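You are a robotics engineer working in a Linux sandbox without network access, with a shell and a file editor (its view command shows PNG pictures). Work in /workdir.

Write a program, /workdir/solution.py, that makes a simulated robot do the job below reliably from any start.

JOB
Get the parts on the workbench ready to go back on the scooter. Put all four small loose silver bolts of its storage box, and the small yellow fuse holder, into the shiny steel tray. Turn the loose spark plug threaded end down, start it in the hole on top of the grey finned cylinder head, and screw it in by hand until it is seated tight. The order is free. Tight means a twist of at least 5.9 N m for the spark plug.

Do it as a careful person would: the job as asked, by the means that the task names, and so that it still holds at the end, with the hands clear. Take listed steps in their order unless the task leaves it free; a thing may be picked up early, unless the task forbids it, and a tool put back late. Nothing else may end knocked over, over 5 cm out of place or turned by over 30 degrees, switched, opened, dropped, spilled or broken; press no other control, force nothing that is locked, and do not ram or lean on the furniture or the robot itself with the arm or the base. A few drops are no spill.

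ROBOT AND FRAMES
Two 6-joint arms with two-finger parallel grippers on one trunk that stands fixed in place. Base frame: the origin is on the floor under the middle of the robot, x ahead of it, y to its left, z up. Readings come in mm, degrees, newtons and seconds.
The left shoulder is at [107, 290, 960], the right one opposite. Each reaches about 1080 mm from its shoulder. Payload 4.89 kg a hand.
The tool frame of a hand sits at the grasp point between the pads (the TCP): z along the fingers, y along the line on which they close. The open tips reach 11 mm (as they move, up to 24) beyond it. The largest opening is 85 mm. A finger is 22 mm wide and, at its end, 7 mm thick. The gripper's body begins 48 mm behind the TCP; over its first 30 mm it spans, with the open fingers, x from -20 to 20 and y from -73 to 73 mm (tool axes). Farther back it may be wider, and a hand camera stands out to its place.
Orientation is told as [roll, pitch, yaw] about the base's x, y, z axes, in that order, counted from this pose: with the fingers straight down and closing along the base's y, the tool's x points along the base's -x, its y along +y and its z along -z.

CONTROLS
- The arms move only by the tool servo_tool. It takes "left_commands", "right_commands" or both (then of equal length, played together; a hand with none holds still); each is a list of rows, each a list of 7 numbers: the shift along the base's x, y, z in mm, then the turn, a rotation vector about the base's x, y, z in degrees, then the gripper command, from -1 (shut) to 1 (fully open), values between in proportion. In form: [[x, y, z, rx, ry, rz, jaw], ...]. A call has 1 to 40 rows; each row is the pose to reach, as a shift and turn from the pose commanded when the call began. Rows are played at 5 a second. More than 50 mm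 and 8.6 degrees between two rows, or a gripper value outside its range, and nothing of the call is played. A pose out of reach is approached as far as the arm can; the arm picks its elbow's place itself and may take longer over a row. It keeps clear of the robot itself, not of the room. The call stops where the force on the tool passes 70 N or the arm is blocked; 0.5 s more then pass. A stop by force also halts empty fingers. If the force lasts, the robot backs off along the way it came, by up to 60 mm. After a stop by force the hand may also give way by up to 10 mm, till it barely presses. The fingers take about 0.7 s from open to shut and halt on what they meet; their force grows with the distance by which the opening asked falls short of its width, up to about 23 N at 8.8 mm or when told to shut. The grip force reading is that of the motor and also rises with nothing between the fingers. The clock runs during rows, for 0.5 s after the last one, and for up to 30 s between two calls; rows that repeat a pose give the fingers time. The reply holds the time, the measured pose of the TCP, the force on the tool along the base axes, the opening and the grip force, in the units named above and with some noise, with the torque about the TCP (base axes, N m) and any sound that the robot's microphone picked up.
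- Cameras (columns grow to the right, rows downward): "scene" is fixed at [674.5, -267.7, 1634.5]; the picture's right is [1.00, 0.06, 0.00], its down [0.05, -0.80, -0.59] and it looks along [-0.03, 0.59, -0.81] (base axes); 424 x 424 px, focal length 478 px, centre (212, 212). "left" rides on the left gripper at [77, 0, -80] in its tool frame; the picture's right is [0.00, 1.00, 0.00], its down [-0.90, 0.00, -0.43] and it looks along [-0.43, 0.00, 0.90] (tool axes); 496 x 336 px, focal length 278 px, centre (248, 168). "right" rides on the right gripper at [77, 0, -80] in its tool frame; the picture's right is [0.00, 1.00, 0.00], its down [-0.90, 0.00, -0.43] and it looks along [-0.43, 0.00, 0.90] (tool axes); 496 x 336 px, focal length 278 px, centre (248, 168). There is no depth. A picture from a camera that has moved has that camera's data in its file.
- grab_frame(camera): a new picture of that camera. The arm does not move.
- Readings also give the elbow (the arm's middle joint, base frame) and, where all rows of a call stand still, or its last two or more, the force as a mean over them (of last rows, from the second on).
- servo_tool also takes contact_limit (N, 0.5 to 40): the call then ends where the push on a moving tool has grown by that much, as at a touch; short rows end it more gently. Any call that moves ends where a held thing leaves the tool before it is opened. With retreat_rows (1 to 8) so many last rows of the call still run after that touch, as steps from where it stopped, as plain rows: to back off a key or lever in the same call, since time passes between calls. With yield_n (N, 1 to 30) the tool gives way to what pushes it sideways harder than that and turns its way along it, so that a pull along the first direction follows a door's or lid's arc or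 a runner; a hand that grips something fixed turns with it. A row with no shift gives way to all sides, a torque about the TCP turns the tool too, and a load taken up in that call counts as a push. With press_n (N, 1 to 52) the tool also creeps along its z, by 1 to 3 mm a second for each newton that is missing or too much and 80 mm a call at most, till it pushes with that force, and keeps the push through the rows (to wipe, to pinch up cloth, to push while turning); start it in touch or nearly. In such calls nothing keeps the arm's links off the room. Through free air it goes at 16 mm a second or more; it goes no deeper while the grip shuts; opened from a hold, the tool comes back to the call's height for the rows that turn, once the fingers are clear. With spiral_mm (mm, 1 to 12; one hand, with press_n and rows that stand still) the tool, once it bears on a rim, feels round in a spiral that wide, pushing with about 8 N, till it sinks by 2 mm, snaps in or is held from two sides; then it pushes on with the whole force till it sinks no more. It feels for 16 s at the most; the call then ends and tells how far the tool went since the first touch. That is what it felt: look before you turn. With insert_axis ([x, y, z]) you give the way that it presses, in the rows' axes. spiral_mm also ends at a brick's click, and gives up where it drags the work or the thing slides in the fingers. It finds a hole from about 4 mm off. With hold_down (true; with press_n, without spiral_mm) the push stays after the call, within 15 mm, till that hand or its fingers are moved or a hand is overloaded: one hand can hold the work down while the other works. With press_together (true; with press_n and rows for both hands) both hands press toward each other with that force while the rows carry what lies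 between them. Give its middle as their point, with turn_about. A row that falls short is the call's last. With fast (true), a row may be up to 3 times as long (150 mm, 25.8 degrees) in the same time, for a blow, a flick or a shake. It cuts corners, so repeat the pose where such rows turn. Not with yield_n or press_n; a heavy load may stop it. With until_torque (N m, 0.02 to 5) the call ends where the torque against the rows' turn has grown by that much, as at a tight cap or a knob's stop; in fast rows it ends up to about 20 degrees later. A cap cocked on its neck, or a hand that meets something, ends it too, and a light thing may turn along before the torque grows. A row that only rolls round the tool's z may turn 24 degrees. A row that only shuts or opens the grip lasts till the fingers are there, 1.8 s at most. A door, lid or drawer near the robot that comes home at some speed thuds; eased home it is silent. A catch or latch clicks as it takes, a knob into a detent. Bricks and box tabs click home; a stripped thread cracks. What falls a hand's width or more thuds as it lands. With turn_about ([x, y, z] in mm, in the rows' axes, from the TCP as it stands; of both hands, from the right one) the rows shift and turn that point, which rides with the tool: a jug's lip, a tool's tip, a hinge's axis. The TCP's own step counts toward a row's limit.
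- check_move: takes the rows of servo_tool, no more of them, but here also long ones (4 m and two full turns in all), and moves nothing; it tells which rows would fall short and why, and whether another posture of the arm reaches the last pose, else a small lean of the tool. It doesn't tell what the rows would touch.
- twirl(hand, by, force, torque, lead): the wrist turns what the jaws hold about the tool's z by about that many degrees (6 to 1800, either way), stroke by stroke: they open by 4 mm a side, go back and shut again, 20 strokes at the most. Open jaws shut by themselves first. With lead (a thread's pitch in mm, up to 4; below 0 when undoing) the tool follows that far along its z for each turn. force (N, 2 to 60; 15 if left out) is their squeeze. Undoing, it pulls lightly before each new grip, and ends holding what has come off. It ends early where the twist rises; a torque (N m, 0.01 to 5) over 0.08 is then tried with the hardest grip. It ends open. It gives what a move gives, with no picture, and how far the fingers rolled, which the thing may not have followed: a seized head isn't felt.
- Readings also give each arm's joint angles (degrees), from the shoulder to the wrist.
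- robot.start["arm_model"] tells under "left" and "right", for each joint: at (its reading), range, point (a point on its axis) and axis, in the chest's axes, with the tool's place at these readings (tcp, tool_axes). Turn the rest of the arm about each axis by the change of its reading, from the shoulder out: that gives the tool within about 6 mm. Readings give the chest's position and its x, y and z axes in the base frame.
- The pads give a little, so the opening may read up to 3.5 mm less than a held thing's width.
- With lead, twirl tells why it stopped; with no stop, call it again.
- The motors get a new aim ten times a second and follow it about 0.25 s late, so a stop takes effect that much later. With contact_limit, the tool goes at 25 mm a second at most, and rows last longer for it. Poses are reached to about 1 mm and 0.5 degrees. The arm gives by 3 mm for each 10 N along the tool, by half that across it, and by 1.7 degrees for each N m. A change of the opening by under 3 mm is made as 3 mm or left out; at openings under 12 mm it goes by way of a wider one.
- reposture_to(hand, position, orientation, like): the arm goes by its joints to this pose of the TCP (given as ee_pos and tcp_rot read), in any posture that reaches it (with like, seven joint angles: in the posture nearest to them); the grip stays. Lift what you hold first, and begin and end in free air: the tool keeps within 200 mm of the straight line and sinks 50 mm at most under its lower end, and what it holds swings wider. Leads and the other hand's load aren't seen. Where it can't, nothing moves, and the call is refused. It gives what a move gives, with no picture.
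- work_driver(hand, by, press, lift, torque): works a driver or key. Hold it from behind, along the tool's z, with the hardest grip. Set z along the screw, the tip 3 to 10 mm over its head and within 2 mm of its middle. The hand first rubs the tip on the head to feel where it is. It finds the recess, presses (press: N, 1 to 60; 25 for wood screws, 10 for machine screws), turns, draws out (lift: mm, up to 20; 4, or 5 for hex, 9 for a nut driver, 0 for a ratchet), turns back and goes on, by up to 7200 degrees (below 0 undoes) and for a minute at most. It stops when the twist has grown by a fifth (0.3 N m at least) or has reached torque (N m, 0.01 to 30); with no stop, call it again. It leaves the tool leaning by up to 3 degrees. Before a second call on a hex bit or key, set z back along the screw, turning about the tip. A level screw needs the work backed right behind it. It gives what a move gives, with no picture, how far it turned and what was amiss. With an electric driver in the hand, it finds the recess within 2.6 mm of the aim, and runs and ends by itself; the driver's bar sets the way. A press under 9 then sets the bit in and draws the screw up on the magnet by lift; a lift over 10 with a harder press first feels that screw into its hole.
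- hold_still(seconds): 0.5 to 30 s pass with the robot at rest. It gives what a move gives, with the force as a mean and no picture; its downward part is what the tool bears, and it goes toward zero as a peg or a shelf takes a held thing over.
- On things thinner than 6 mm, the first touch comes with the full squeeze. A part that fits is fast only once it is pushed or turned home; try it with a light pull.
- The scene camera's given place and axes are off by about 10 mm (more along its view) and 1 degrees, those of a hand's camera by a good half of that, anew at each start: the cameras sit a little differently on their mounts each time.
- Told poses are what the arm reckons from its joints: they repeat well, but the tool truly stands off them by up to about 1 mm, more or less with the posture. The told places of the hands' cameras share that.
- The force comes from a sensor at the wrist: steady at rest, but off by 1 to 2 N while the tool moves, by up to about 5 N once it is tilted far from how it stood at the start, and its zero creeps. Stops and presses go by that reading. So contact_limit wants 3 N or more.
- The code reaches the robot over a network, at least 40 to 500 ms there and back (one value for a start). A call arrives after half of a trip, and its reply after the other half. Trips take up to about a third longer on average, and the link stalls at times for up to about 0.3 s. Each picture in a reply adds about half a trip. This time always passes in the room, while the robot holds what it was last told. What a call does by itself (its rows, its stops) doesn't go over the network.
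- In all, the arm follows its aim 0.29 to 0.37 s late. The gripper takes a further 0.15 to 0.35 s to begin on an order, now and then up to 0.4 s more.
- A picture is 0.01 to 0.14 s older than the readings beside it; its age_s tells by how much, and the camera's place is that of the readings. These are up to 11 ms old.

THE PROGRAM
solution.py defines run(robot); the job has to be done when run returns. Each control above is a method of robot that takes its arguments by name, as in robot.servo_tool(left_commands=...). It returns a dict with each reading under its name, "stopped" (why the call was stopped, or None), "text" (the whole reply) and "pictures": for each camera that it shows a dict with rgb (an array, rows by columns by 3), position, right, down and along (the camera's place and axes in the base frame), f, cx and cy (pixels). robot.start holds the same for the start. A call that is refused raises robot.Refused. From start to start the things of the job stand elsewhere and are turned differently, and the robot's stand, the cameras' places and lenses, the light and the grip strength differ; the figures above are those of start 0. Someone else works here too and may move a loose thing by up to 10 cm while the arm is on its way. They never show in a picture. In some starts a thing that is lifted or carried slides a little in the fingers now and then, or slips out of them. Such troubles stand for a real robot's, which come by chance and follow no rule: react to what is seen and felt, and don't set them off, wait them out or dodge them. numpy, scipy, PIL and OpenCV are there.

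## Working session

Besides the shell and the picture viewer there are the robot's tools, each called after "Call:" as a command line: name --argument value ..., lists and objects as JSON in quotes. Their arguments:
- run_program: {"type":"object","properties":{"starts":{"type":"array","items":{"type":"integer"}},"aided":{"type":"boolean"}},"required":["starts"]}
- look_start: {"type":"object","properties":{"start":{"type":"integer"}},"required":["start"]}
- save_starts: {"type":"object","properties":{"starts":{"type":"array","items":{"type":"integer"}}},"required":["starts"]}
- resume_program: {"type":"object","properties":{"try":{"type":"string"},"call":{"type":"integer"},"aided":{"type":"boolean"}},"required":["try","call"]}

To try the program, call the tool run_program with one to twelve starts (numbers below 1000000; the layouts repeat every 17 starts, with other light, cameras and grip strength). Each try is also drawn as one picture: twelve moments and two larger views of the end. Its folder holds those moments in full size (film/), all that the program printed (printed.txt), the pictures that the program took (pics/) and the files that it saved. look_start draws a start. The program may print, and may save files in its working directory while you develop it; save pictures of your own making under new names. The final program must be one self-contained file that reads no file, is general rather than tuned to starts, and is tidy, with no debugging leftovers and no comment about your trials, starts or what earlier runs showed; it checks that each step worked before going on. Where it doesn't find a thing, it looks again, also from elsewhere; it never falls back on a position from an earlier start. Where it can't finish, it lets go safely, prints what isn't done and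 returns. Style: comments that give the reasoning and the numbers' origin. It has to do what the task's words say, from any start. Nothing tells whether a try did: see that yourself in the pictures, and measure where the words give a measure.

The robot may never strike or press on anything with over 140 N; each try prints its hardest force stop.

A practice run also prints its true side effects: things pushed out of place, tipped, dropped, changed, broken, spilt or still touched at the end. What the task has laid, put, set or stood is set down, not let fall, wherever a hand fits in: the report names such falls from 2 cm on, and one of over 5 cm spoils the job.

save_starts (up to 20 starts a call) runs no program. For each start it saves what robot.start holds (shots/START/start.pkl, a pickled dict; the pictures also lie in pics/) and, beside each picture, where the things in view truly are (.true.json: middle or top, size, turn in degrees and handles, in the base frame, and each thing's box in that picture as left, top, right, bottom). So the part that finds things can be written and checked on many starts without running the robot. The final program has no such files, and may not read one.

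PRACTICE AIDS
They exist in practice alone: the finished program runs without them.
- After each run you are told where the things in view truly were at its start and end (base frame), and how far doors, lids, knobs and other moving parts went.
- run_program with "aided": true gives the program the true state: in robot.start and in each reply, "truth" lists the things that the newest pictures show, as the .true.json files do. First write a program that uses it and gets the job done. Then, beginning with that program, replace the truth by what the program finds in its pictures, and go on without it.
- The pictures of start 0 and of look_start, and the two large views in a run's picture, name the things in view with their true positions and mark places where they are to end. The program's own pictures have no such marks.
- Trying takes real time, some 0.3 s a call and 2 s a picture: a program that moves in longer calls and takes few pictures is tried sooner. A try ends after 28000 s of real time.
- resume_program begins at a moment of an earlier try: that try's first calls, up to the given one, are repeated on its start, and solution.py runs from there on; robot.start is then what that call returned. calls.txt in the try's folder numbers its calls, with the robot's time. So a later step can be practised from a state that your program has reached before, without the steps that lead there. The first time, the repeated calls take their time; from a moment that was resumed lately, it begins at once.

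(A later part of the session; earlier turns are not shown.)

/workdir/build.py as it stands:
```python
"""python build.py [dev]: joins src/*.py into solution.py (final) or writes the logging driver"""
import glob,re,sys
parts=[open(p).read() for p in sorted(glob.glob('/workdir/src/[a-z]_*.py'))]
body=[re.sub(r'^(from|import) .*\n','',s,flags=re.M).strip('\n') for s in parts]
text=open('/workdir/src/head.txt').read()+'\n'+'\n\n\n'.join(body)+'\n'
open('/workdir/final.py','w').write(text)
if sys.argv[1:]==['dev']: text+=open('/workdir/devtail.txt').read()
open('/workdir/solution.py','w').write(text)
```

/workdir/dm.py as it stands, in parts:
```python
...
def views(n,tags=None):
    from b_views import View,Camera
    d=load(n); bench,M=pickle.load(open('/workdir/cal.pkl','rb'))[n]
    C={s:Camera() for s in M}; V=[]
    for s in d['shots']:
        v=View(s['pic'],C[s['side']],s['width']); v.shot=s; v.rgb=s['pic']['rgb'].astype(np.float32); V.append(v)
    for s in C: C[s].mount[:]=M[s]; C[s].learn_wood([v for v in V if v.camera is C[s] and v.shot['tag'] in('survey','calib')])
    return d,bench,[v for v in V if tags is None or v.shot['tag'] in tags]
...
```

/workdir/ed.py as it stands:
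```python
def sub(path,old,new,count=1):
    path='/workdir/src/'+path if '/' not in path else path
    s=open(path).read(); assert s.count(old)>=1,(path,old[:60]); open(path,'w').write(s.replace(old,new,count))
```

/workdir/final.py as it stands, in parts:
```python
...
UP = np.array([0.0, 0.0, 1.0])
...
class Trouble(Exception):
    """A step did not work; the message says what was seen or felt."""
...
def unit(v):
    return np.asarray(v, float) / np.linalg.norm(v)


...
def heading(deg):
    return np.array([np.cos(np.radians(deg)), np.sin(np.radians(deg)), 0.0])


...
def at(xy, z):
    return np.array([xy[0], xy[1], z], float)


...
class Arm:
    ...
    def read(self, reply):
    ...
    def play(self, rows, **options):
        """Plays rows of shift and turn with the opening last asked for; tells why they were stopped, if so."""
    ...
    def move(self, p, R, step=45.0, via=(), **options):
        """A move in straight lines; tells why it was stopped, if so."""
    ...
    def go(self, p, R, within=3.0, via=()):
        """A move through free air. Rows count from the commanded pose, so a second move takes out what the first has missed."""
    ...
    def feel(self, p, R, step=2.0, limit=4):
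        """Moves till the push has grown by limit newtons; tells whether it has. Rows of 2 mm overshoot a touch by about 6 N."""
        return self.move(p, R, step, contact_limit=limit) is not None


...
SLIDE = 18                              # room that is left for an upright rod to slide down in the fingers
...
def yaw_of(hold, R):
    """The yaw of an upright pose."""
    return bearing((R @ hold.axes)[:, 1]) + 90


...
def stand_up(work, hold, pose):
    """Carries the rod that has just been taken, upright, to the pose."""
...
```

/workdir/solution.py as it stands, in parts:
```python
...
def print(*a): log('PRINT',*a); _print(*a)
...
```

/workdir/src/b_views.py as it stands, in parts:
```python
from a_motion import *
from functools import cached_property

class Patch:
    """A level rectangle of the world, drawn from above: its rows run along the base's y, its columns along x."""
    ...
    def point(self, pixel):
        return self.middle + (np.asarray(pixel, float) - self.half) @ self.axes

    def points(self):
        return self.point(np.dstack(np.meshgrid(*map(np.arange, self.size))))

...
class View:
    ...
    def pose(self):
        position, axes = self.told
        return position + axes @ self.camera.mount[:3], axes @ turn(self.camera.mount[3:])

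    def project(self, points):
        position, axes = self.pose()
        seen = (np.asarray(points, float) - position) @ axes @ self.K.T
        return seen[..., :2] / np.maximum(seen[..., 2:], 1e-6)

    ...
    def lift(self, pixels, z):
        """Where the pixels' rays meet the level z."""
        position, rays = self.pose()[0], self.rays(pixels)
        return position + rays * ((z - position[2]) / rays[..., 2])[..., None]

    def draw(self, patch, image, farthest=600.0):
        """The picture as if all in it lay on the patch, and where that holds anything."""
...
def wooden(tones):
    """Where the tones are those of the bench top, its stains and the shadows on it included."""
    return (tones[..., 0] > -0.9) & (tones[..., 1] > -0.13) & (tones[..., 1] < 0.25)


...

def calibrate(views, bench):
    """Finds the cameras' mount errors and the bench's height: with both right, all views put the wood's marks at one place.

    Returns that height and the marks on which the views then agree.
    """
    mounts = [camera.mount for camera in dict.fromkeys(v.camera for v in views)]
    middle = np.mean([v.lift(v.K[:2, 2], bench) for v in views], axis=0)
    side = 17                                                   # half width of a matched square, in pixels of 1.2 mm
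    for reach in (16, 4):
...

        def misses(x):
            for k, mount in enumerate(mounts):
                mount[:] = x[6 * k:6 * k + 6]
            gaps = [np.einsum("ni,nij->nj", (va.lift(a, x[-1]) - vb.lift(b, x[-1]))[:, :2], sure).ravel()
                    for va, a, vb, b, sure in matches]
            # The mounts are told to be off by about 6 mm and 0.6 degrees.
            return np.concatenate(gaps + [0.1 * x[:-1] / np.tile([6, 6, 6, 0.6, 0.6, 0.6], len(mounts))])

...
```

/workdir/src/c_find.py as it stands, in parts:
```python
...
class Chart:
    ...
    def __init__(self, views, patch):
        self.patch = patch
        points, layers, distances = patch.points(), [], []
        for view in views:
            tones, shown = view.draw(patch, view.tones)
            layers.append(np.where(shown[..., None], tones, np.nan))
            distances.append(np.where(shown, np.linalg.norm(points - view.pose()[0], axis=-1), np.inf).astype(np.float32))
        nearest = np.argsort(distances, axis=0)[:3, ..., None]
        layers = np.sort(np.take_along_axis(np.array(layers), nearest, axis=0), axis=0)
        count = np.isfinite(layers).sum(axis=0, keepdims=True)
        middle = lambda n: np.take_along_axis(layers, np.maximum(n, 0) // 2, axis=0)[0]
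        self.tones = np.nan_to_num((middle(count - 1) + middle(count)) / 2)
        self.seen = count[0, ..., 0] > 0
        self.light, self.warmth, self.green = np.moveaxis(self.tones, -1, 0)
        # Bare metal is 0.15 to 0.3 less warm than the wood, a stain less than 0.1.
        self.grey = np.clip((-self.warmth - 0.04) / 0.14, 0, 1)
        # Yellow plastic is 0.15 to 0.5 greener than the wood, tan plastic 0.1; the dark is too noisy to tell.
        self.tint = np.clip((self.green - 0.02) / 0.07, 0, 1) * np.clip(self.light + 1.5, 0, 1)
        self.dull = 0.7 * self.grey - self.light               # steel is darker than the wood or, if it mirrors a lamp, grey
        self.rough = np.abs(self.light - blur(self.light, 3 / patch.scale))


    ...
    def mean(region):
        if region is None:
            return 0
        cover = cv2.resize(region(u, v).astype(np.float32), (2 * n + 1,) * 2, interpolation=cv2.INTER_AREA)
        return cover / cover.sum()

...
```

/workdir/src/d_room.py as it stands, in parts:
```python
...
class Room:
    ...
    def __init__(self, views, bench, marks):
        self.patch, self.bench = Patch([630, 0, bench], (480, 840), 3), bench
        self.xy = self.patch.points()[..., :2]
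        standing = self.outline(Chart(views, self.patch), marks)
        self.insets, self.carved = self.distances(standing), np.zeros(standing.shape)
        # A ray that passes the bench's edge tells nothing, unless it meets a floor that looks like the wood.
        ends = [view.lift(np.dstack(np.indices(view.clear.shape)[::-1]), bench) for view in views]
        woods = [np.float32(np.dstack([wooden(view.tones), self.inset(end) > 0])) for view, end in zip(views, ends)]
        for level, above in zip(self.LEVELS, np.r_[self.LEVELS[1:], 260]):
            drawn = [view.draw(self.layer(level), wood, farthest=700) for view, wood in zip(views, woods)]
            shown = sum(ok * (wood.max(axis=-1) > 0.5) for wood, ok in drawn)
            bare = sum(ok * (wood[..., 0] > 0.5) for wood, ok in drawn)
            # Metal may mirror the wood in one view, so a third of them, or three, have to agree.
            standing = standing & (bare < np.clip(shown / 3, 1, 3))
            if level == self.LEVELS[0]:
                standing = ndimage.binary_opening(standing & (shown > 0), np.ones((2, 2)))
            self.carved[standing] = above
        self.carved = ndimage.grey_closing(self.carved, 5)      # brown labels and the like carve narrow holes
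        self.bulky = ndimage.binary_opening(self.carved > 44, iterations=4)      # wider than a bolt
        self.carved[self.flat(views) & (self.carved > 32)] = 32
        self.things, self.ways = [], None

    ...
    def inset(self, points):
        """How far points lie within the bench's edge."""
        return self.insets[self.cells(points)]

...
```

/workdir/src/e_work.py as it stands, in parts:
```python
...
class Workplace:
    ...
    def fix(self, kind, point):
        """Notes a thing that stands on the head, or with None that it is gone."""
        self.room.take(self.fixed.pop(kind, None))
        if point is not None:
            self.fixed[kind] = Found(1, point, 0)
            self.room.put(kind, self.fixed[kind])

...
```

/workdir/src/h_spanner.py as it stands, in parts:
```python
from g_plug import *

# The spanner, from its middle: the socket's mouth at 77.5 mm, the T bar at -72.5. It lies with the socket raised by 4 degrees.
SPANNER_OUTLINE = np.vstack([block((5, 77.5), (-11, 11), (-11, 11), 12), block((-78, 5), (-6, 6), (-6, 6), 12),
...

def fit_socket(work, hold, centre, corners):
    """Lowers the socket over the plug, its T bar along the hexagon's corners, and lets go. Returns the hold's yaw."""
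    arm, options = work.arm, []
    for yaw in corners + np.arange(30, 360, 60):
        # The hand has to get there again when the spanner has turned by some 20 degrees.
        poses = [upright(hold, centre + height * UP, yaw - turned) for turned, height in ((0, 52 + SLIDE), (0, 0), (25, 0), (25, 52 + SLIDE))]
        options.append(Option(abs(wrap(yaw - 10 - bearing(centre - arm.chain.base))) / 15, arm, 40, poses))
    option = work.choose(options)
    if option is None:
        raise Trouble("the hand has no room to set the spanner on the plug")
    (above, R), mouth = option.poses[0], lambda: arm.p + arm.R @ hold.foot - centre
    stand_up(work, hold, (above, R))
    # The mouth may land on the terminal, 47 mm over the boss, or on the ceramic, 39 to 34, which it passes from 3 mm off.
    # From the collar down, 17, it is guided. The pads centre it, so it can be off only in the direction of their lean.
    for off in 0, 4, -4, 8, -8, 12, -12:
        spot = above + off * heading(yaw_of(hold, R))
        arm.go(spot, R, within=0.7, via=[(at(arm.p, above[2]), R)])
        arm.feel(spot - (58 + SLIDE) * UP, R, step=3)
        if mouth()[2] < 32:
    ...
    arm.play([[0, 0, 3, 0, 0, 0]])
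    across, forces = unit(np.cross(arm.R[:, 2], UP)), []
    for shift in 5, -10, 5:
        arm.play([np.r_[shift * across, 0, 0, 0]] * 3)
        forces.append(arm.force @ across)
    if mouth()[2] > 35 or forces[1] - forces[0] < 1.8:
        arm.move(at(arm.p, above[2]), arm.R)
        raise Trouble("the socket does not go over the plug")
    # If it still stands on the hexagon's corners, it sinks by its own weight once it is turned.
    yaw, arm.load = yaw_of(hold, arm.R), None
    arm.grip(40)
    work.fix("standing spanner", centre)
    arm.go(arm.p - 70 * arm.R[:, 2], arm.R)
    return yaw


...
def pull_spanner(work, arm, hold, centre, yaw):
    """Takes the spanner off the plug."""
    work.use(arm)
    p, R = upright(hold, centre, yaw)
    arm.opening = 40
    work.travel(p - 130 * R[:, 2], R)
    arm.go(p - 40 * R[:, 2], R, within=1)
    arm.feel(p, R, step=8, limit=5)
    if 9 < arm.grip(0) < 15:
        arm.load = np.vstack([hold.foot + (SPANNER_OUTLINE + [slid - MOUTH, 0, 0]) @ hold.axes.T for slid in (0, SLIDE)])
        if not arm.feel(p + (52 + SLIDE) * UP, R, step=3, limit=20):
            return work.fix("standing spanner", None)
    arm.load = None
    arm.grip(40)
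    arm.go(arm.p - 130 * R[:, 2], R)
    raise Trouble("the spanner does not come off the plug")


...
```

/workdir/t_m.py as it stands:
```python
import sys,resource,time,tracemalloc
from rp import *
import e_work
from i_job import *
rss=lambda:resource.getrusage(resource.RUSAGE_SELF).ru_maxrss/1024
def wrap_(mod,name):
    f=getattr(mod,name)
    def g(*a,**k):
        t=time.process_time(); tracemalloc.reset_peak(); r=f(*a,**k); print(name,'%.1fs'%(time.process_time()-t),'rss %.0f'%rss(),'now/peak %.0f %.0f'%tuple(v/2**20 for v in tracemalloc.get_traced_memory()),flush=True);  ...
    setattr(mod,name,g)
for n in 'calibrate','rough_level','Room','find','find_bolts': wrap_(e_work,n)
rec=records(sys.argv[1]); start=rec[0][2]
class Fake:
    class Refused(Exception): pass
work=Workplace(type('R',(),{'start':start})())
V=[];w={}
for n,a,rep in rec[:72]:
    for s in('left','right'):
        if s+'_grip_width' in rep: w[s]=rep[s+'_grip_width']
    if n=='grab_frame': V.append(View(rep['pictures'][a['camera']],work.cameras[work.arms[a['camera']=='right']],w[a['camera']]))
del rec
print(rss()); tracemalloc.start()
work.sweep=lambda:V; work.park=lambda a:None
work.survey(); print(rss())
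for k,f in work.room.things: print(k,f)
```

View /workdir/runs/046_start63/film.png

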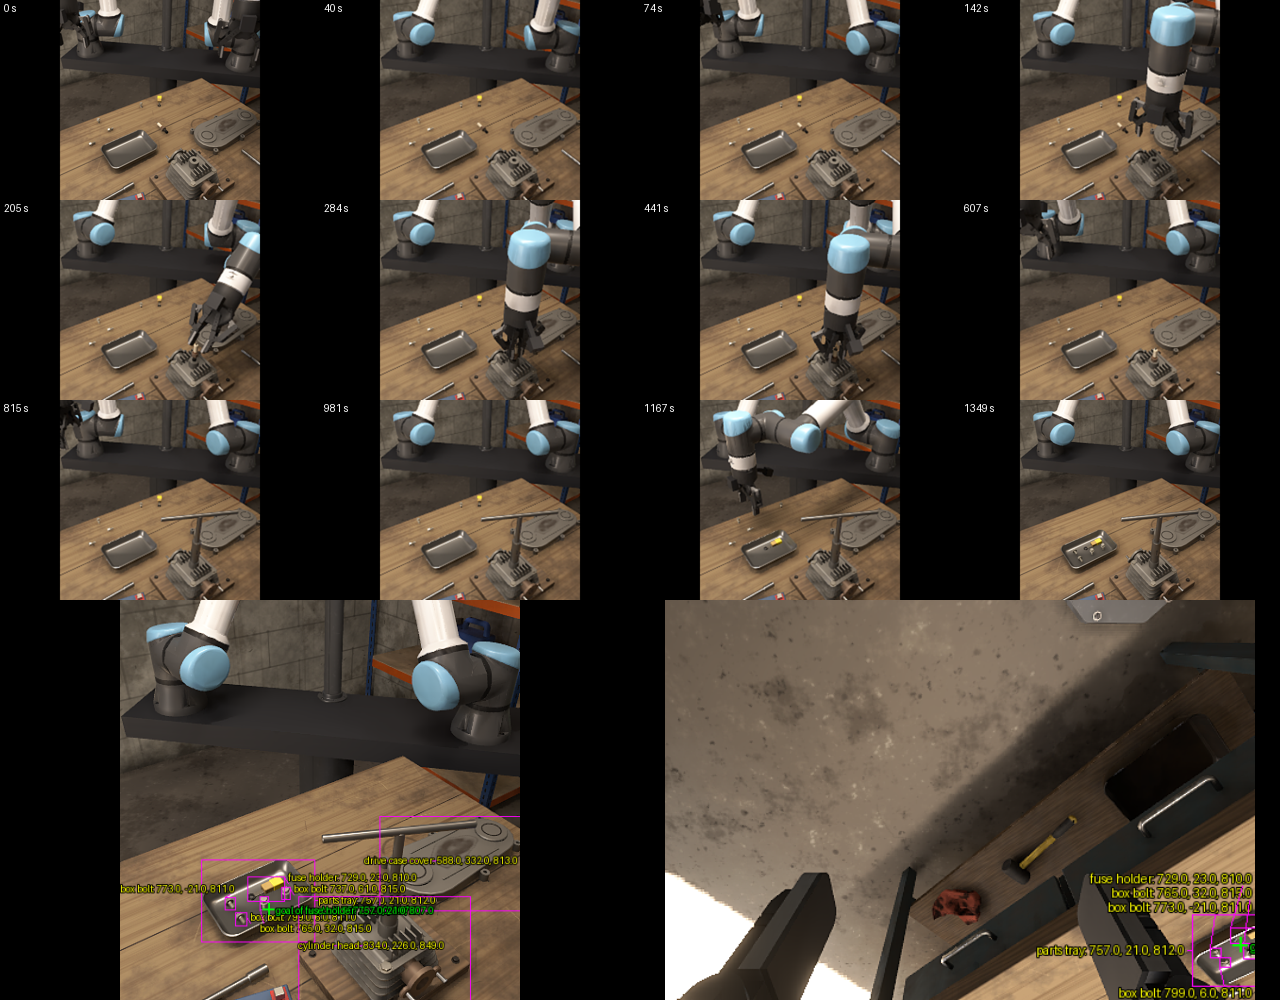

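```bash
cd /workdir && cp -r src src_046 && python - <<'E'
from ed import sub
sub('c_find.py','''        points, layers, distances = patch.points(), [], []
        for view in views:
            tones, shown = view.draw(patch, view.tones)
            layers.append(np.where(shown[..., None], tones, np.nan))
            distances.append(np.where(shown, np.linalg.norm(points - view.pose()[0], axis=-1), np.inf).astype(np.float32))
        nearest = np.argsort(distances, axis=0)[:3, ..., None]
        layers = np.sort(np.take_along_axis(np.array(layers), nearest, axis=0), axis=0)
        count = np.isfinite(layers).sum(axis=0, keepdims=True)
''','''        points = patch.points()
        layers = np.full((min(len(views), 3), *points.shape), np.nan, np.float32)
        distances = np.full(layers.shape[:3], np.inf, np.float32)
        for view in views:
            tones, shown = view.draw(patch, view.tones)
            distance = np.linalg.norm(points - view.pose()[0], axis=-1)
            nearer = np.nonzero(shown & (distance < distances.max(axis=0)))
            farthest = (distances[(slice(None), *nearer)].argmax(axis=0), *nearer)
            layers[farthest], distances[farthest] = tones[nearer], distance[nearer]
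        layers.sort(axis=0)
        count = np.isfinite(layers).sum(axis=0, keepdims=True)
''')
sub('d_room.py','''        ends = [view.lift(np.dstack(np.indices(view.clear.shape)[::-1]), bench) for view in views]
        woods = [np.float32(np.dstack([wooden(view.tones), self.inset(end) > 0])) for view, end in zip(views, ends)]
''','''        ends = (view.lift(np.dstack(np.indices(view.clear.shape)[::-1]), bench) for view in views)
        woods = [np.float32(np.dstack([wooden(view.tones), self.inset(end) > 0])) for view, end in zip(views, ends)]
''')
s=open('src/b_views.py').read()
a=s.index('def calibrate'); b=s.index('        def misses(x):')
s=s[:a]+'''def match_marks(views, patch, reach):
    """Finds the marks that one view shows on the patch again in the others, up to reach pixels away.

    Each match holds a view, its pixels, another view, its pixels, and how sure each of these pairs is in each direction.
    """
    side = 17                                                   # half width of a matched square, in the patch's pixels
    wide, patterns, inner, matches = side + reach, [], [], []
    for pattern, wood in (grain(view, patch) for view in views):
        patterns.append(pattern)
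        inner.append(ndimage.minimum_filter(wood, 2 * side + 1, mode="constant"))
    for i, pattern in enumerate(patterns):
        corners = cv2.goodFeaturesToTrack(pattern, 70, 0.01, 22, mask=inner[i].astype(np.uint8), blockSize=15)
        for j in range(len(views)):
            found = []
            for x, y in corners[:, 0].astype(int) if corners is not None and j != i else ():
                around = patterns[j][max(y - wide, 0):y + wide + 1, max(x - wide, 0):x + wide + 1]
                if not inner[j][y, x] or around.shape != (2 * wide + 1,) * 2:
                    continue
                fit = cv2.matchTemplate(around, pattern[y - side:y + side + 1, x - side:x + side + 1], cv2.TM_CCOEFF_NORMED)
                v, u = np.unravel_index(fit.argmax(), fit.shape)
                if fit[v, u] < 0.6 or min(u, v) < 1 or max(u, v) >= 2 * reach:
                    continue
                # The peak's curvature gives its exact place and tells how sure that is: less so along the grain.
                f = fit[v - 1:v + 2, u - 1:u + 2]
                mixed = (f[0, 2] + f[2, 0] - f[0, 0] - f[2, 2]) / 4
                bend = np.array([[2 * f[1, 1] - f[1, 0] - f[1, 2], mixed], [mixed, 2 * f[1, 1] - f[0, 1] - f[2, 1]]], float)
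                if np.linalg.eigvalsh(bend)[0] > 0.002:
                    shift = np.array([u, v]) - reach + np.linalg.solve(bend, [f[1, 2] - f[1, 0], f[2, 1] - f[0, 1]]) / 2
                    found.append(((x, y), (x, y) + shift, np.linalg.cholesky(bend / (1.05 - f[1, 1]))))
            if found:
                a, b, sure = map(np.array, zip(*found))
                matches.append((views[i], views[i].project(patch.point(a)), views[j], views[j].project(patch.point(b)), sure))
    return matches


def calibrate(views, bench):
    """Finds the cameras' mount errors and the bench's height: with both right, all views put the wood's marks at one place.

    Returns that height and the marks on which the views then agree.
    """
    mounts = [camera.mount for camera in dict.fromkeys(v.camera for v in views)]
    middle = np.mean([v.lift(v.K[:2, 2], bench) for v in views], axis=0)
    for reach in (16, 4):
        matches = match_marks(views, Patch(at(middle, bench), 520, 1.2), reach)
        if len(matches) < len(views):
            raise Trouble("the views have too few marks of the bench top in common")

'''+s[b:]
open('src/b_views.py','w').write(s)

sub('h_spanner.py','''def fit_socket(work, hold, centre, corners):
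    """Lowers the socket over the plug, its T bar along the hexagon's corners, and lets go. Returns the hold's yaw."""
''','''def lower_socket(arm, hold, centre, above, R):
    """Feels the socket's way down from the pose above the plug; tells whether it is over the hexagon."""
    mouth = lambda: (arm.p + arm.R @ hold.foot - centre)[2]
    # The mouth may land on the terminal, 47 mm over the boss, or on the ceramic, 39 to 34, which it passes from 3 mm off.
    # From the collar down, 17, it is guided. The pads centre it, so it can be off only in the direction of their lean.
    for off in 0, 4, -4, 8, -8, 12, -12:
        spot = above + off * heading(yaw_of(hold, R))
        arm.go(spot, R, within=0.7, via=[(at(arm.p, above[2]), R)])
        arm.feel(spot - (58 + SLIDE) * UP, R, step=3)
        if mouth() < 32:
            break
    # Over the plug, and not beside it, the socket is held from both sides.
    arm.play([[0, 0, 3, 0, 0, 0]])
    across, forces = unit(np.cross(arm.R[:, 2], UP)), []
    for shift in 5, -10, 5:
        arm.play([np.r_[shift * across, 0, 0, 0]] * 3)
        forces.append(arm.force @ across)
    return mouth() < 35 and forces[1] - forces[0] > 1.8


def fit_socket(work, hold, centre, corners):
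    """Sets the spanner on the plug, its T bar along the hexagon's corners, and lets go. Returns the hold's yaw."""
''')
s=open('src/h_spanner.py').read()
a=s.index('    (above, R), mouth = option.poses[0]'); b=s.index("    # If it still stands on the hexagon's corners")
s=s[:a]+'''    above, R = option.poses[0]
    stand_up(work, hold, (above, R))
    try:
        if not lower_socket(arm, hold, centre, above, R):
            arm.move(at(arm.p, above[2]), arm.R)
            raise Trouble("the socket does not go over the plug")
    except Lost as lost:
        print(f"Over the plug, {lost}")                         # it has most likely dropped onto it, as the twist will show
'''+s[b:]
open('src/h_spanner.py','w').write(s)
sub('h_spanner.py','''        if not arm.feel(p + (52 + SLIDE) * UP, R, step=3, limit=20):
            return work.fix("standing spanner", None)
''','''        with suppress(Lost):                                    # it then sinks back onto the plug
            if not arm.feel(p + (52 + SLIDE) * UP, R, step=3, limit=20):
                return work.fix("standing spanner", None)
''')
sub('h_spanner.py','from g_plug import *\n','from g_plug import *\nfrom contextlib import suppress\n')
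sub('head.txt','from functools','from contextlib import suppress\nfrom functools')
E
python t_m.py 046_start54
```

```text
161.76171875
rough_level 10.8s rss 215 now/peak 42 60
calibrate 58.3s rss 326 now/peak 42 154
Room 8.8s rss 342 now/peak 48 188
find 2.9s rss 342 now/peak 51 134
find 1.0s rss 342 now/peak 52 75
find 6.2s rss 342 now/peak 52 81
find 8.9s rss 342 now/peak 54 81
find 9.9s rss 342 now/peak 54 133
find 10.0s rss 342 now/peak 55 137
find_bolts 5.7s rss 342 now/peak 55 129
342.16015625
head Found(score=1.0322162776958905, point=array([799.  , -81.  , 897.16]), yaw=-0.4)
tray Found(score=1.0297519569140863, point=array([ 599.  , -170.5 ,  824.16]), yaw=89.6)
spanner Found(score=1.1972247429555127, point=array([891.  , 206.5 , 810.16]), yaw=89.6)
fuse Found(score=1.0367749076360024, point=array([439.5 , -51.  , 809.16]), yaw=338.0)
plug Found(score=1.071566404897823, point=array([567.  , -21.  , 808.16]), yaw=1.0)
bolt Found(score=np.float64(0.9259127351047248), point=array([ 700.94, -153.53,  808.16]), yaw=None)
bolt Found(score=np.float64(0.8998302506209341), point=array([ 468.86, -178.76,  808.16]), yaw=85.43809498730651)
bolt Found(score=np.float64(0.7766124286377916), point=array([531.01, 225.61, 808.16]), yaw=None)
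bolt Found(score=np.float64(0.8552717993534864), point=array([ 499.09, -259.19,  808.16]), yaw=89.46137435336222)
```

```bash
cd /workdir && python build.py dev && wc -l solution.py && ls src runs | tail -40
```

```text
1652 solution.py
040_start11
041_start11
042_start10
042_start11
043_start11
044_start11
044_start39
044_start40
044_start47
045_start42
045_start43
045_start47
045_start49
045_start50
045_start51
046_start52
046_start53
046_start54
046_start55
046_start56
046_start57
046_start58
046_start59
046_start60
046_start61
046_start62
046_start63

src:
__pycache__
a_motion.py
b_views.py
c_find.py
d_room.py
e_work.py
f_parts.py
g_plug.py
h_spanner.py
head.txt
i_job.py
```

```bash
cd /workdir && python build.py >/dev/null; sed -n 1,420p final.py
```

```text
"""Puts four bolts and a fuse holder into the steel tray, and screws the spark plug into the cylinder head.

The hand cameras look over the bench, which gives their own errors, a height map and the things' places. Each thing is
then found again from close by, taken, and put where it belongs; the fingers' width and the wrist's force check each step.
Lengths are in mm, angles in degrees, and places in the base frame unless a comment says otherwise.
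"""
from collections import namedtuple
from contextlib import suppress
from functools import cached_property, partial
from itertools import islice, product

import cv2
import numpy as np
from scipy import ndimage, optimize
from scipy.spatial.transform import Rotation

UP = np.array([0.0, 0.0, 1.0])
TOOL_DOWN = np.diag([-1.0, 1.0, -1.0])      # the tool's axes at roll, pitch, yaw = 0


class Trouble(Exception):
    """A step did not work; the message says what was seen or felt."""


class Lost(Trouble):
    """What the fingers carried has slipped out."""


def unit(v):
    return np.asarray(v, float) / np.linalg.norm(v)


def turn(rotvec):
    """Rotation matrix of a rotation vector in degrees."""
    return cv2.Rodrigues(np.radians(np.asarray(rotvec, float)))[0]


def rotvec(R):
    return Rotation.from_matrix(R).as_rotvec(degrees=True)


def heading(deg):
    return np.array([np.cos(np.radians(deg)), np.sin(np.radians(deg)), 0.0])


def bearing(v):
    return float(np.degrees(np.arctan2(v[1], v[0])))


def wrap(deg, period=360.0):
    return (deg + period / 2) % period - period / 2


def at(xy, z):
    return np.array([xy[0], xy[1], z], float)


def attitude(yaw, lean=(0.0, 0.0, 0.0)):
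    """Tool axes: fingers down and turned by yaw, then swung toward the level vector lean by its length in degrees."""
    return turn(np.cross(lean, UP)) @ turn(yaw * UP) @ TOOL_DOWN


def yaw_and_lean(R):
    """The inverse of attitude."""
    level = at(R[:, 2], 0)
    lean = level / max(np.linalg.norm(level), 1e-9) * np.degrees(np.arccos(np.clip(-R[2, 2], -1, 1)))
    return bearing(-(turn(np.cross(lean, UP)).T @ R)[:, 0]), lean


class Chain:
    """An arm's kinematics from robot.start["arm_model"], to plan within reach and joint limits."""

    def __init__(self, start, side):
        model = start["arm_model"][side]
        chest, axes = np.array(start["chest position"]), np.array(start["chest axes"]).T
        self.used = [i for i, (low, high) in enumerate(model["range"]) if high > low]
        self.q0 = np.array(model["at"])[self.used]
        self.points = np.array(model["point"])[self.used] @ axes.T + chest
        self.axes = np.array([unit(a) for a in np.array(model["axis"])[self.used] @ axes.T])
        self.tcp, self.tool = axes @ model["tcp"] + chest, axes @ np.array(model["tool_axes"]).T
        self.base = self.points[0]
        # Stay 4 degrees off all stops, and well off the stretched elbow and the flat wrist, where the arm loses a direction.
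        self.low, self.high = (np.array(model["range"])[self.used] + [4, -4]).T
        self.low[2], self.low[4], self.high[4] = 14, 20, 160
        self.high[2], self.low[3] = 158, 70                     # past these, the wrist and the hand meet the shoulder

    def forward(self, q):
        R, t, points, axes = np.eye(3), np.zeros(3), [], []
        for point, axis, change in zip(self.points, self.axes, q - self.q0):
            points.append(R @ point + t)
            axes.append(R @ axis)
            R = R @ turn(axis * change)
            t = points[-1] - R @ point
        return R @ self.tcp + t, R @ self.tool, np.array(points), np.array(axes)

    def follow(self, q, poses, slack=0):
        """Joint angles at the end of a row of near poses, or None if it leaves the arm's range by more than slack degrees."""
        # The wrist has to stay in front of the trunk. An arm that stands at a limit may leave it.
        low, high = np.minimum(self.low, q - 1) - slack, np.maximum(self.high, q + 1) + slack
        trunk = min(self.base[0] + 80, self.forward(q)[2][4, 0] - 2) - 5 * slack
        for p, R in poses:
            for _ in range(12):
                tcp, tool, points, axes = self.forward(q)
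                miss = np.r_[p - tcp, 200 * cv2.Rodrigues(R @ tool.T)[0].ravel()]    # 200 mm weighs a radian
                if np.abs(miss).max() < 0.5:
                    break
                J = np.vstack([np.cross(axes, tcp - points).T, 200 * axes.T])
                q = q + np.clip(np.degrees(np.linalg.solve(J.T @ J + 25 * np.eye(6), J.T @ miss)), -20, 20)
            else:
                return None
            if (q < low).any() or (q > high).any() or points[4, 0] < trunk:
                return None
        return q

    def route(self, q, start, goal, step=45.0, slack=0):
        """Poses of a straight move, with the wrist going round the way its stops allow; and the last joint angles."""
        (p0, R0), (p1, R1) = start, goal
        (yaw0, lean0), (yaw1, lean1) = yaw_and_lean(R0), yaw_and_lean(R1)
        short = wrap(yaw1 - yaw0)
        for spin in (short, short - np.copysign(360, short)):
            swing = np.linalg.norm(lean1 - lean0)
            # Rows may be 50 mm and 8.6 degrees apart.
            n = int(np.ceil(max(np.linalg.norm(p1 - p0) / step, (abs(spin) + swing) / 8, 1)))
            poses = [(p0 + (p1 - p0) * s, attitude(yaw0 + spin * s, lean0 + (lean1 - lean0) * s))
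                     for s in np.arange(1, n + 1) / n]
            end = self.follow(q, poses, slack)
            if end is not None:
                return poses, end
        return None, None

    def ceiling(self, q, p, R):
        """How high the tool can rise straight up from a pose that it has at the joint angles q."""
        for rise in range(20, 440, 20):
            q = self.follow(q, [(p + rise * UP, R)])
            if q is None:
                break
        return p[2] + max(rise - 30, 0)

    def easing(self, p):
        """The level direction from a place toward the middle of the arm's reach."""
        offset = at(p - self.base, 0)
        return unit(offset) * np.sign(550 - np.linalg.norm(offset))


class Arm:
    """One arm with its gripper and force sensor."""

    def __init__(self, robot, side):
        self.robot, self.side = robot, side
        self.chain = Chain(robot.start, side)
        self.opening = 85.0
        self.load = None                # points of what the fingers carry, in tool axes
        self.read(robot.start)

    def read(self, reply):
        get = lambda name: reply[f"{self.side}_{name}"]
        self.p = np.array(get("ee_pos"), float)
        self.R = Rotation.from_euler("xyz", get("tcp_rot"), degrees=True).as_matrix() @ TOOL_DOWN
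        self.q = np.array(get("joint angles"), float)[self.chain.used]
        self.force, self.moment = np.array(get("ft_force"), float), np.array(get("moment"), float)
        self.width = float(get("grip_width"))
        if self.load is not None and self.width < 3:
            self.load = None
            raise Lost(f"it slipped out of the {self.side} hand at {np.round(self.p)}")

    def rest(self, seconds=0.5):
        self.read(self.robot.hold_still(seconds=seconds))

    def play(self, rows, **options):
        """Plays rows of shift and turn with the opening last asked for; tells why they were stopped, if so."""
        rows = [[float(v) for v in row] + [self.opening / 42.5 - 1] for row in rows]
        reply = self.robot.servo_tool(**{f"{self.side}_commands": rows}, **options)
        self.read(reply)
        if reply["stopped"] and self.load is not None:
            self.rest()                 # fingers that have lost their load need a moment to shut
        return reply["stopped"]

    def grip(self, opening):
        self.opening = float(opening)
        self.play([np.zeros(6)])
        return self.width

    def path(self, corners, step=100, slack=0):
        """The poses of each straight move from where the arm is through the corners, or None if it cannot go there."""
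        q, here, legs = self.q, (self.p, self.R), []
        for corner in corners:
            poses, q = self.chain.route(q, here, corner, step, slack)
            if q is None:
                return None
            here, legs = corner, legs + [poses]
        return legs

    def reaches(self, *poses):
        return self.path(poses) is not None

    def hindered(self, *poses):
        """Whether the robot's own body or the other arm is in the way to poses that the arm reaches."""
        way = [pose for leg in self.path(poses) for pose in leg]
        rows, last = [], np.zeros(3)
        for p, R in way[::-(len(way) // 40 + 1)][::-1]:
            # Past half a turn, the rotation vector has to grow on instead of flipping over.
            short = rotvec(R @ self.R.T)
            last = min(short, short * (1 - 360 / max(np.linalg.norm(short), 1e-9)), key=lambda v: np.linalg.norm(v - last))
            rows.append([*map(float, p - self.p), *map(float, last), 0])
        return "fall short" in self.robot.check_move(**{f"{self.side}_commands": rows})["text"]

    def move(self, p, R, step=45.0, via=(), **options):
        """A move in straight lines; tells why it was stopped, if so."""
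        legs = self.path([*via, (p, R)], step) or self.path([*via, (p, R)], step, slack=3)    # it may just touch a limit
        if legs is None:
            raise Trouble(f"the {self.side} arm does not reach {np.round(p)}")
        poses = [pose for leg in legs for pose in leg]
        while poses:
            # A call takes 40 rows, and its rotation vectors are unique only below half a turn.
            turns = [rotvec(Rk @ self.R.T) for _, Rk in poses[:40]]
            n = next((k for k, t in enumerate(turns) if np.linalg.norm(t) > 165), len(turns))
            stopped = self.play([np.r_[pk - self.p, t] for (pk, _), t in zip(poses[:n], turns)], **options)
            if stopped:
                return stopped
            poses = poses[n:]
        return None

    def go(self, p, R, within=3.0, via=()):
        """A move through free air. Rows count from the commanded pose, so a second move takes out what the first has missed."""
        for corners in via, (), ():
            stopped = self.move(p, R, via=corners)
            if stopped:
                raise Trouble(f"the {self.side} arm was stopped at {np.round(self.p)}: {stopped}")
            # A degree of the tool's turn moves the finger tips and what they hold by about a millimetre.
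            miss = max(np.linalg.norm(p - self.p), np.linalg.norm(rotvec(R @ self.R.T)))
            if miss < within:
                return
        if miss > 3:
            raise Trouble(f"the {self.side} arm fell short of {np.round(p)}")

    def feel(self, p, R, step=2.0, limit=4):
        """Moves till the push has grown by limit newtons; tells whether it has. Rows of 2 mm overshoot a touch by about 6 N."""
        return self.move(p, R, step, contact_limit=limit) is not None


class Patch:
    """A level rectangle of the world, drawn from above: its rows run along the base's y, its columns along x."""

    def __init__(self, middle, half, scale, yaw=0.0):
        self.middle, self.scale = np.asarray(middle, float), scale
        self.half = np.round(np.broadcast_to(half, 2) / scale).astype(int)
        self.size = tuple(int(n) for n in 2 * self.half + 1)
        self.axes = np.array([heading(yaw), heading(yaw + 90)]) * scale

    def point(self, pixel):
        return self.middle + (np.asarray(pixel, float) - self.half) @ self.axes

    def points(self):
        return self.point(np.dstack(np.meshgrid(*map(np.arange, self.size))))

    def pixel(self, point):
        return (np.asarray(point, float) - self.middle) @ self.axes.T / self.scale ** 2 + self.half


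def blur(image, sigma):
    return cv2.GaussianBlur(np.asarray(image, np.float32), (0, 0), sigma)


class Camera:
    """What the views of one hand camera share: its mount's error (shift in mm, turn in degrees) and the wood's colour."""

    def __init__(self):
        self.mount, self.wood = np.zeros(6), np.zeros(3, np.float32)

    def learn_wood(self, views):
        """The bench top is the commonest colour among the brighter half of the pixels."""
        tones = np.concatenate([v.raw[v.clear][::7] for v in views])
        tones = tones[tones[:, 0] > np.median(tones[:, 0])]
        counts, edges = np.histogram(tones[:, 1], np.arange(0.1, 1.2, 0.01))
        commonest = edges[ndimage.gaussian_filter1d(counts * 1.0, 2).argmax()]
        self.wood[1:] = np.median(tones[np.abs(tones[:, 1] - commonest) < 0.04, 1:], axis=0)


class View:
    """One picture of a hand camera."""

    def __init__(self, picture, camera, opening):
        self.camera = camera
        self.told = np.array(picture["position"], float), np.array([picture[k] for k in ("right", "down", "along")], float).T
        self.K = np.array([[picture["f"], 0, picture["cx"] - 0.5], [0, picture["f"], picture["cy"] - 0.5], [0, 0, 1]])
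        # Light, warmth (red over blue) and green as logarithms: shade then changes only the first.
        r, g, b = np.moveaxis(np.log(blur(picture["rgb"], 0.7) + 3), -1, 0)
        self.raw = np.dstack([(r + g + b) / 3, r - b, g - (r + b) / 2])
        # The own fingers hide the picture's foot: all but a gap as wide as the opening, less a margin for the mount's error.
        rows, columns = np.indices(r.shape)
        rows, columns = (rows - self.K[1, 2]) / self.K[0, 0], np.abs(columns - self.K[0, 2]) / self.K[0, 0]
        self.clear = (rows < np.interp(opening, [30, 85], [0.08, 0.2])) | (columns < opening / 280 - 0.04)

    @cached_property
    def tones(self):
        """Light, warmth and green above those of the bare wood; the exposure differs from picture to picture."""
        tones = self.raw - self.camera.wood
        wood = self.clear & (np.abs(tones[..., 1]) < 0.06)
        tones[..., 0] -= np.percentile(tones[wood if wood.mean() > 0.03 else self.clear][::5, 0], 65)
        return tones

    def pose(self):
        position, axes = self.told
        return position + axes @ self.camera.mount[:3], axes @ turn(self.camera.mount[3:])

    def project(self, points):
        position, axes = self.pose()
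        seen = (np.asarray(points, float) - position) @ axes @ self.K.T
        return seen[..., :2] / np.maximum(seen[..., 2:], 1e-6)

    def rays(self, pixels):
        pixels = np.asarray(pixels, float)
        return np.concatenate([pixels, np.ones_like(pixels[..., :1])], -1) @ np.linalg.inv(self.K).T @ self.pose()[1].T

    def lift(self, pixels, z):
        """Where the pixels' rays meet the level z."""
        position, rays = self.pose()[0], self.rays(pixels)
        return position + rays * ((z - position[2]) / rays[..., 2])[..., None]

    def draw(self, patch, image, farthest=600.0):
        """The picture as if all in it lay on the patch, and where that holds anything."""
        position, axes = self.pose()
        plane = axes.T @ np.column_stack([*patch.axes, patch.point((0, 0)) - position])
        warp = lambda im, how: cv2.warpPerspective(im, self.K @ plane, patch.size, flags=how | cv2.WARP_INVERSE_MAP)
        depth = np.add.outer(plane[2, 1] * np.arange(patch.size[1]), plane[2, 0] * np.arange(patch.size[0])) + plane[2, 2]
        shown = (warp(self.clear.astype(np.uint8), cv2.INTER_NEAREST) > 0) & (depth > 20) & (depth < farthest)
        return warp(image, cv2.INTER_LINEAR), ndimage.binary_erosion(shown)


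def wooden(tones):
    """Where the tones are those of the bench top, its stains and the shadows on it included."""
    return (tones[..., 0] > -0.9) & (tones[..., 1] > -0.13) & (tones[..., 1] < 0.25)


def grain(view, patch):
    """The fine pattern of the bench top without the shadows, and where it is bare wood."""
    tones, shown = view.draw(patch, view.tones, farthest=560)
    wood = shown & wooden(blur(tones, 1.5) * [1, 0.8, 1])
    weight = wood.astype(np.float32)
    mean = lambda sigma: blur(tones[..., 0] * weight, sigma) / (blur(weight, sigma) + 1e-3)
    return (mean(0.6) - mean(5)) * weight, wood


def rough_level(views, levels):
    """The level at which the wood's pattern in the views agrees best."""
    def agreement(z):
        patch = Patch([650, 0, z], (400, 600), 3)
        patterns = np.array([grain(view, patch)[0] for view in views])
        return (patterns.sum(axis=0) ** 2).sum() / max((patterns ** 2).sum(), 1e-9)
    return max(levels, key=agreement)


def match_marks(views, patch, reach):
    """Finds the marks that one view shows on the patch again in the others, up to reach pixels away.

    Each match holds a view, its pixels, another view, its pixels, and how sure each of these pairs is in each direction.
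    """
    side = 17                                                   # half width of a matched square, in the patch's pixels
    wide, patterns, inner, matches = side + reach, [], [], []
    for pattern, wood in (grain(view, patch) for view in views):
        patterns.append(pattern)
        inner.append(ndimage.minimum_filter(wood, 2 * side + 1, mode="constant"))
    for i, pattern in enumerate(patterns):
        corners = cv2.goodFeaturesToTrack(pattern, 70, 0.01, 22, mask=inner[i].astype(np.uint8), blockSize=15)
        for j in range(len(views)):
            found = []
            for x, y in corners[:, 0].astype(int) if corners is not None and j != i else ():
                around = patterns[j][max(y - wide, 0):y + wide + 1, max(x - wide, 0):x + wide + 1]
                if not inner[j][y, x] or around.shape != (2 * wide + 1,) * 2:
                    continue
                fit = cv2.matchTemplate(around, pattern[y - side:y + side + 1, x - side:x + side + 1], cv2.TM_CCOEFF_NORMED)
                v, u = np.unravel_index(fit.argmax(), fit.shape)
                if fit[v, u] < 0.6 or min(u, v) < 1 or max(u, v) >= 2 * reach:
                    continue
                # The peak's curvature gives its exact place and tells how sure that is: less so along the grain.
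                f = fit[v - 1:v + 2, u - 1:u + 2]
                mixed = (f[0, 2] + f[2, 0] - f[0, 0] - f[2, 2]) / 4
                bend = np.array([[2 * f[1, 1] - f[1, 0] - f[1, 2], mixed], [mixed, 2 * f[1, 1] - f[0, 1] - f[2, 1]]], float)
                if np.linalg.eigvalsh(bend)[0] > 0.002:
                    shift = np.array([u, v]) - reach + np.linalg.solve(bend, [f[1, 2] - f[1, 0], f[2, 1] - f[0, 1]]) / 2
                    found.append(((x, y), (x, y) + shift, np.linalg.cholesky(bend / (1.05 - f[1, 1]))))
            if found:
                a, b, sure = map(np.array, zip(*found))
                matches.append((views[i], views[i].project(patch.point(a)), views[j], views[j].project(patch.point(b)), sure))
    return matches


def calibrate(views, bench):
    """Finds the cameras' mount errors and the bench's height: with both right, all views put the wood's marks at one place.

    Returns that height and the marks on which the views then agree.
    """
    mounts = [camera.mount for camera in dict.fromkeys(v.camera for v in views)]
    middle = np.mean([v.lift(v.K[:2, 2], bench) for v in views], axis=0)
    for reach in (16, 4):
        matches = match_marks(views, Patch(at(middle, bench), 520, 1.2), reach)
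        if len(matches) < len(views):
            raise Trouble("the views have too few marks of the bench top in common")

        def misses(x):
            for k, mount in enumerate(mounts):
                mount[:] = x[6 * k:6 * k + 6]
            gaps = [np.einsum("ni,nij->nj", (va.lift(a, x[-1]) - vb.lift(b, x[-1]))[:, :2], sure).ravel()
                    for va, a, vb, b, sure in matches]
            # The mounts are told to be off by about 6 mm and 0.6 degrees.
            return np.concatenate(gaps + [0.1 * x[:-1] / np.tile([6, 6, 6, 0.6, 0.6, 0.6], len(mounts))])

        x = np.r_[np.concatenate(mounts), bench]
        for scale in (2.0, 0.3) if reach > 4 else (0.2,):
            x = optimize.least_squares(misses, x, loss="cauchy", f_scale=scale, x_scale="jac", max_nfev=15).x
        bench, gaps = x[-1], np.abs(misses(x))
    marks = np.vstack([va.lift(a, bench) for va, a, *_ in matches])
    return bench, marks[gaps[:2 * len(marks)].reshape(-1, 2).max(axis=1) < 0.3]


Found = namedtuple("Found", "score point yaw")


class Chart:
    """A patch as the three nearest views of each spot show it. Their middle value drops glare and the arm's shadow."""
```

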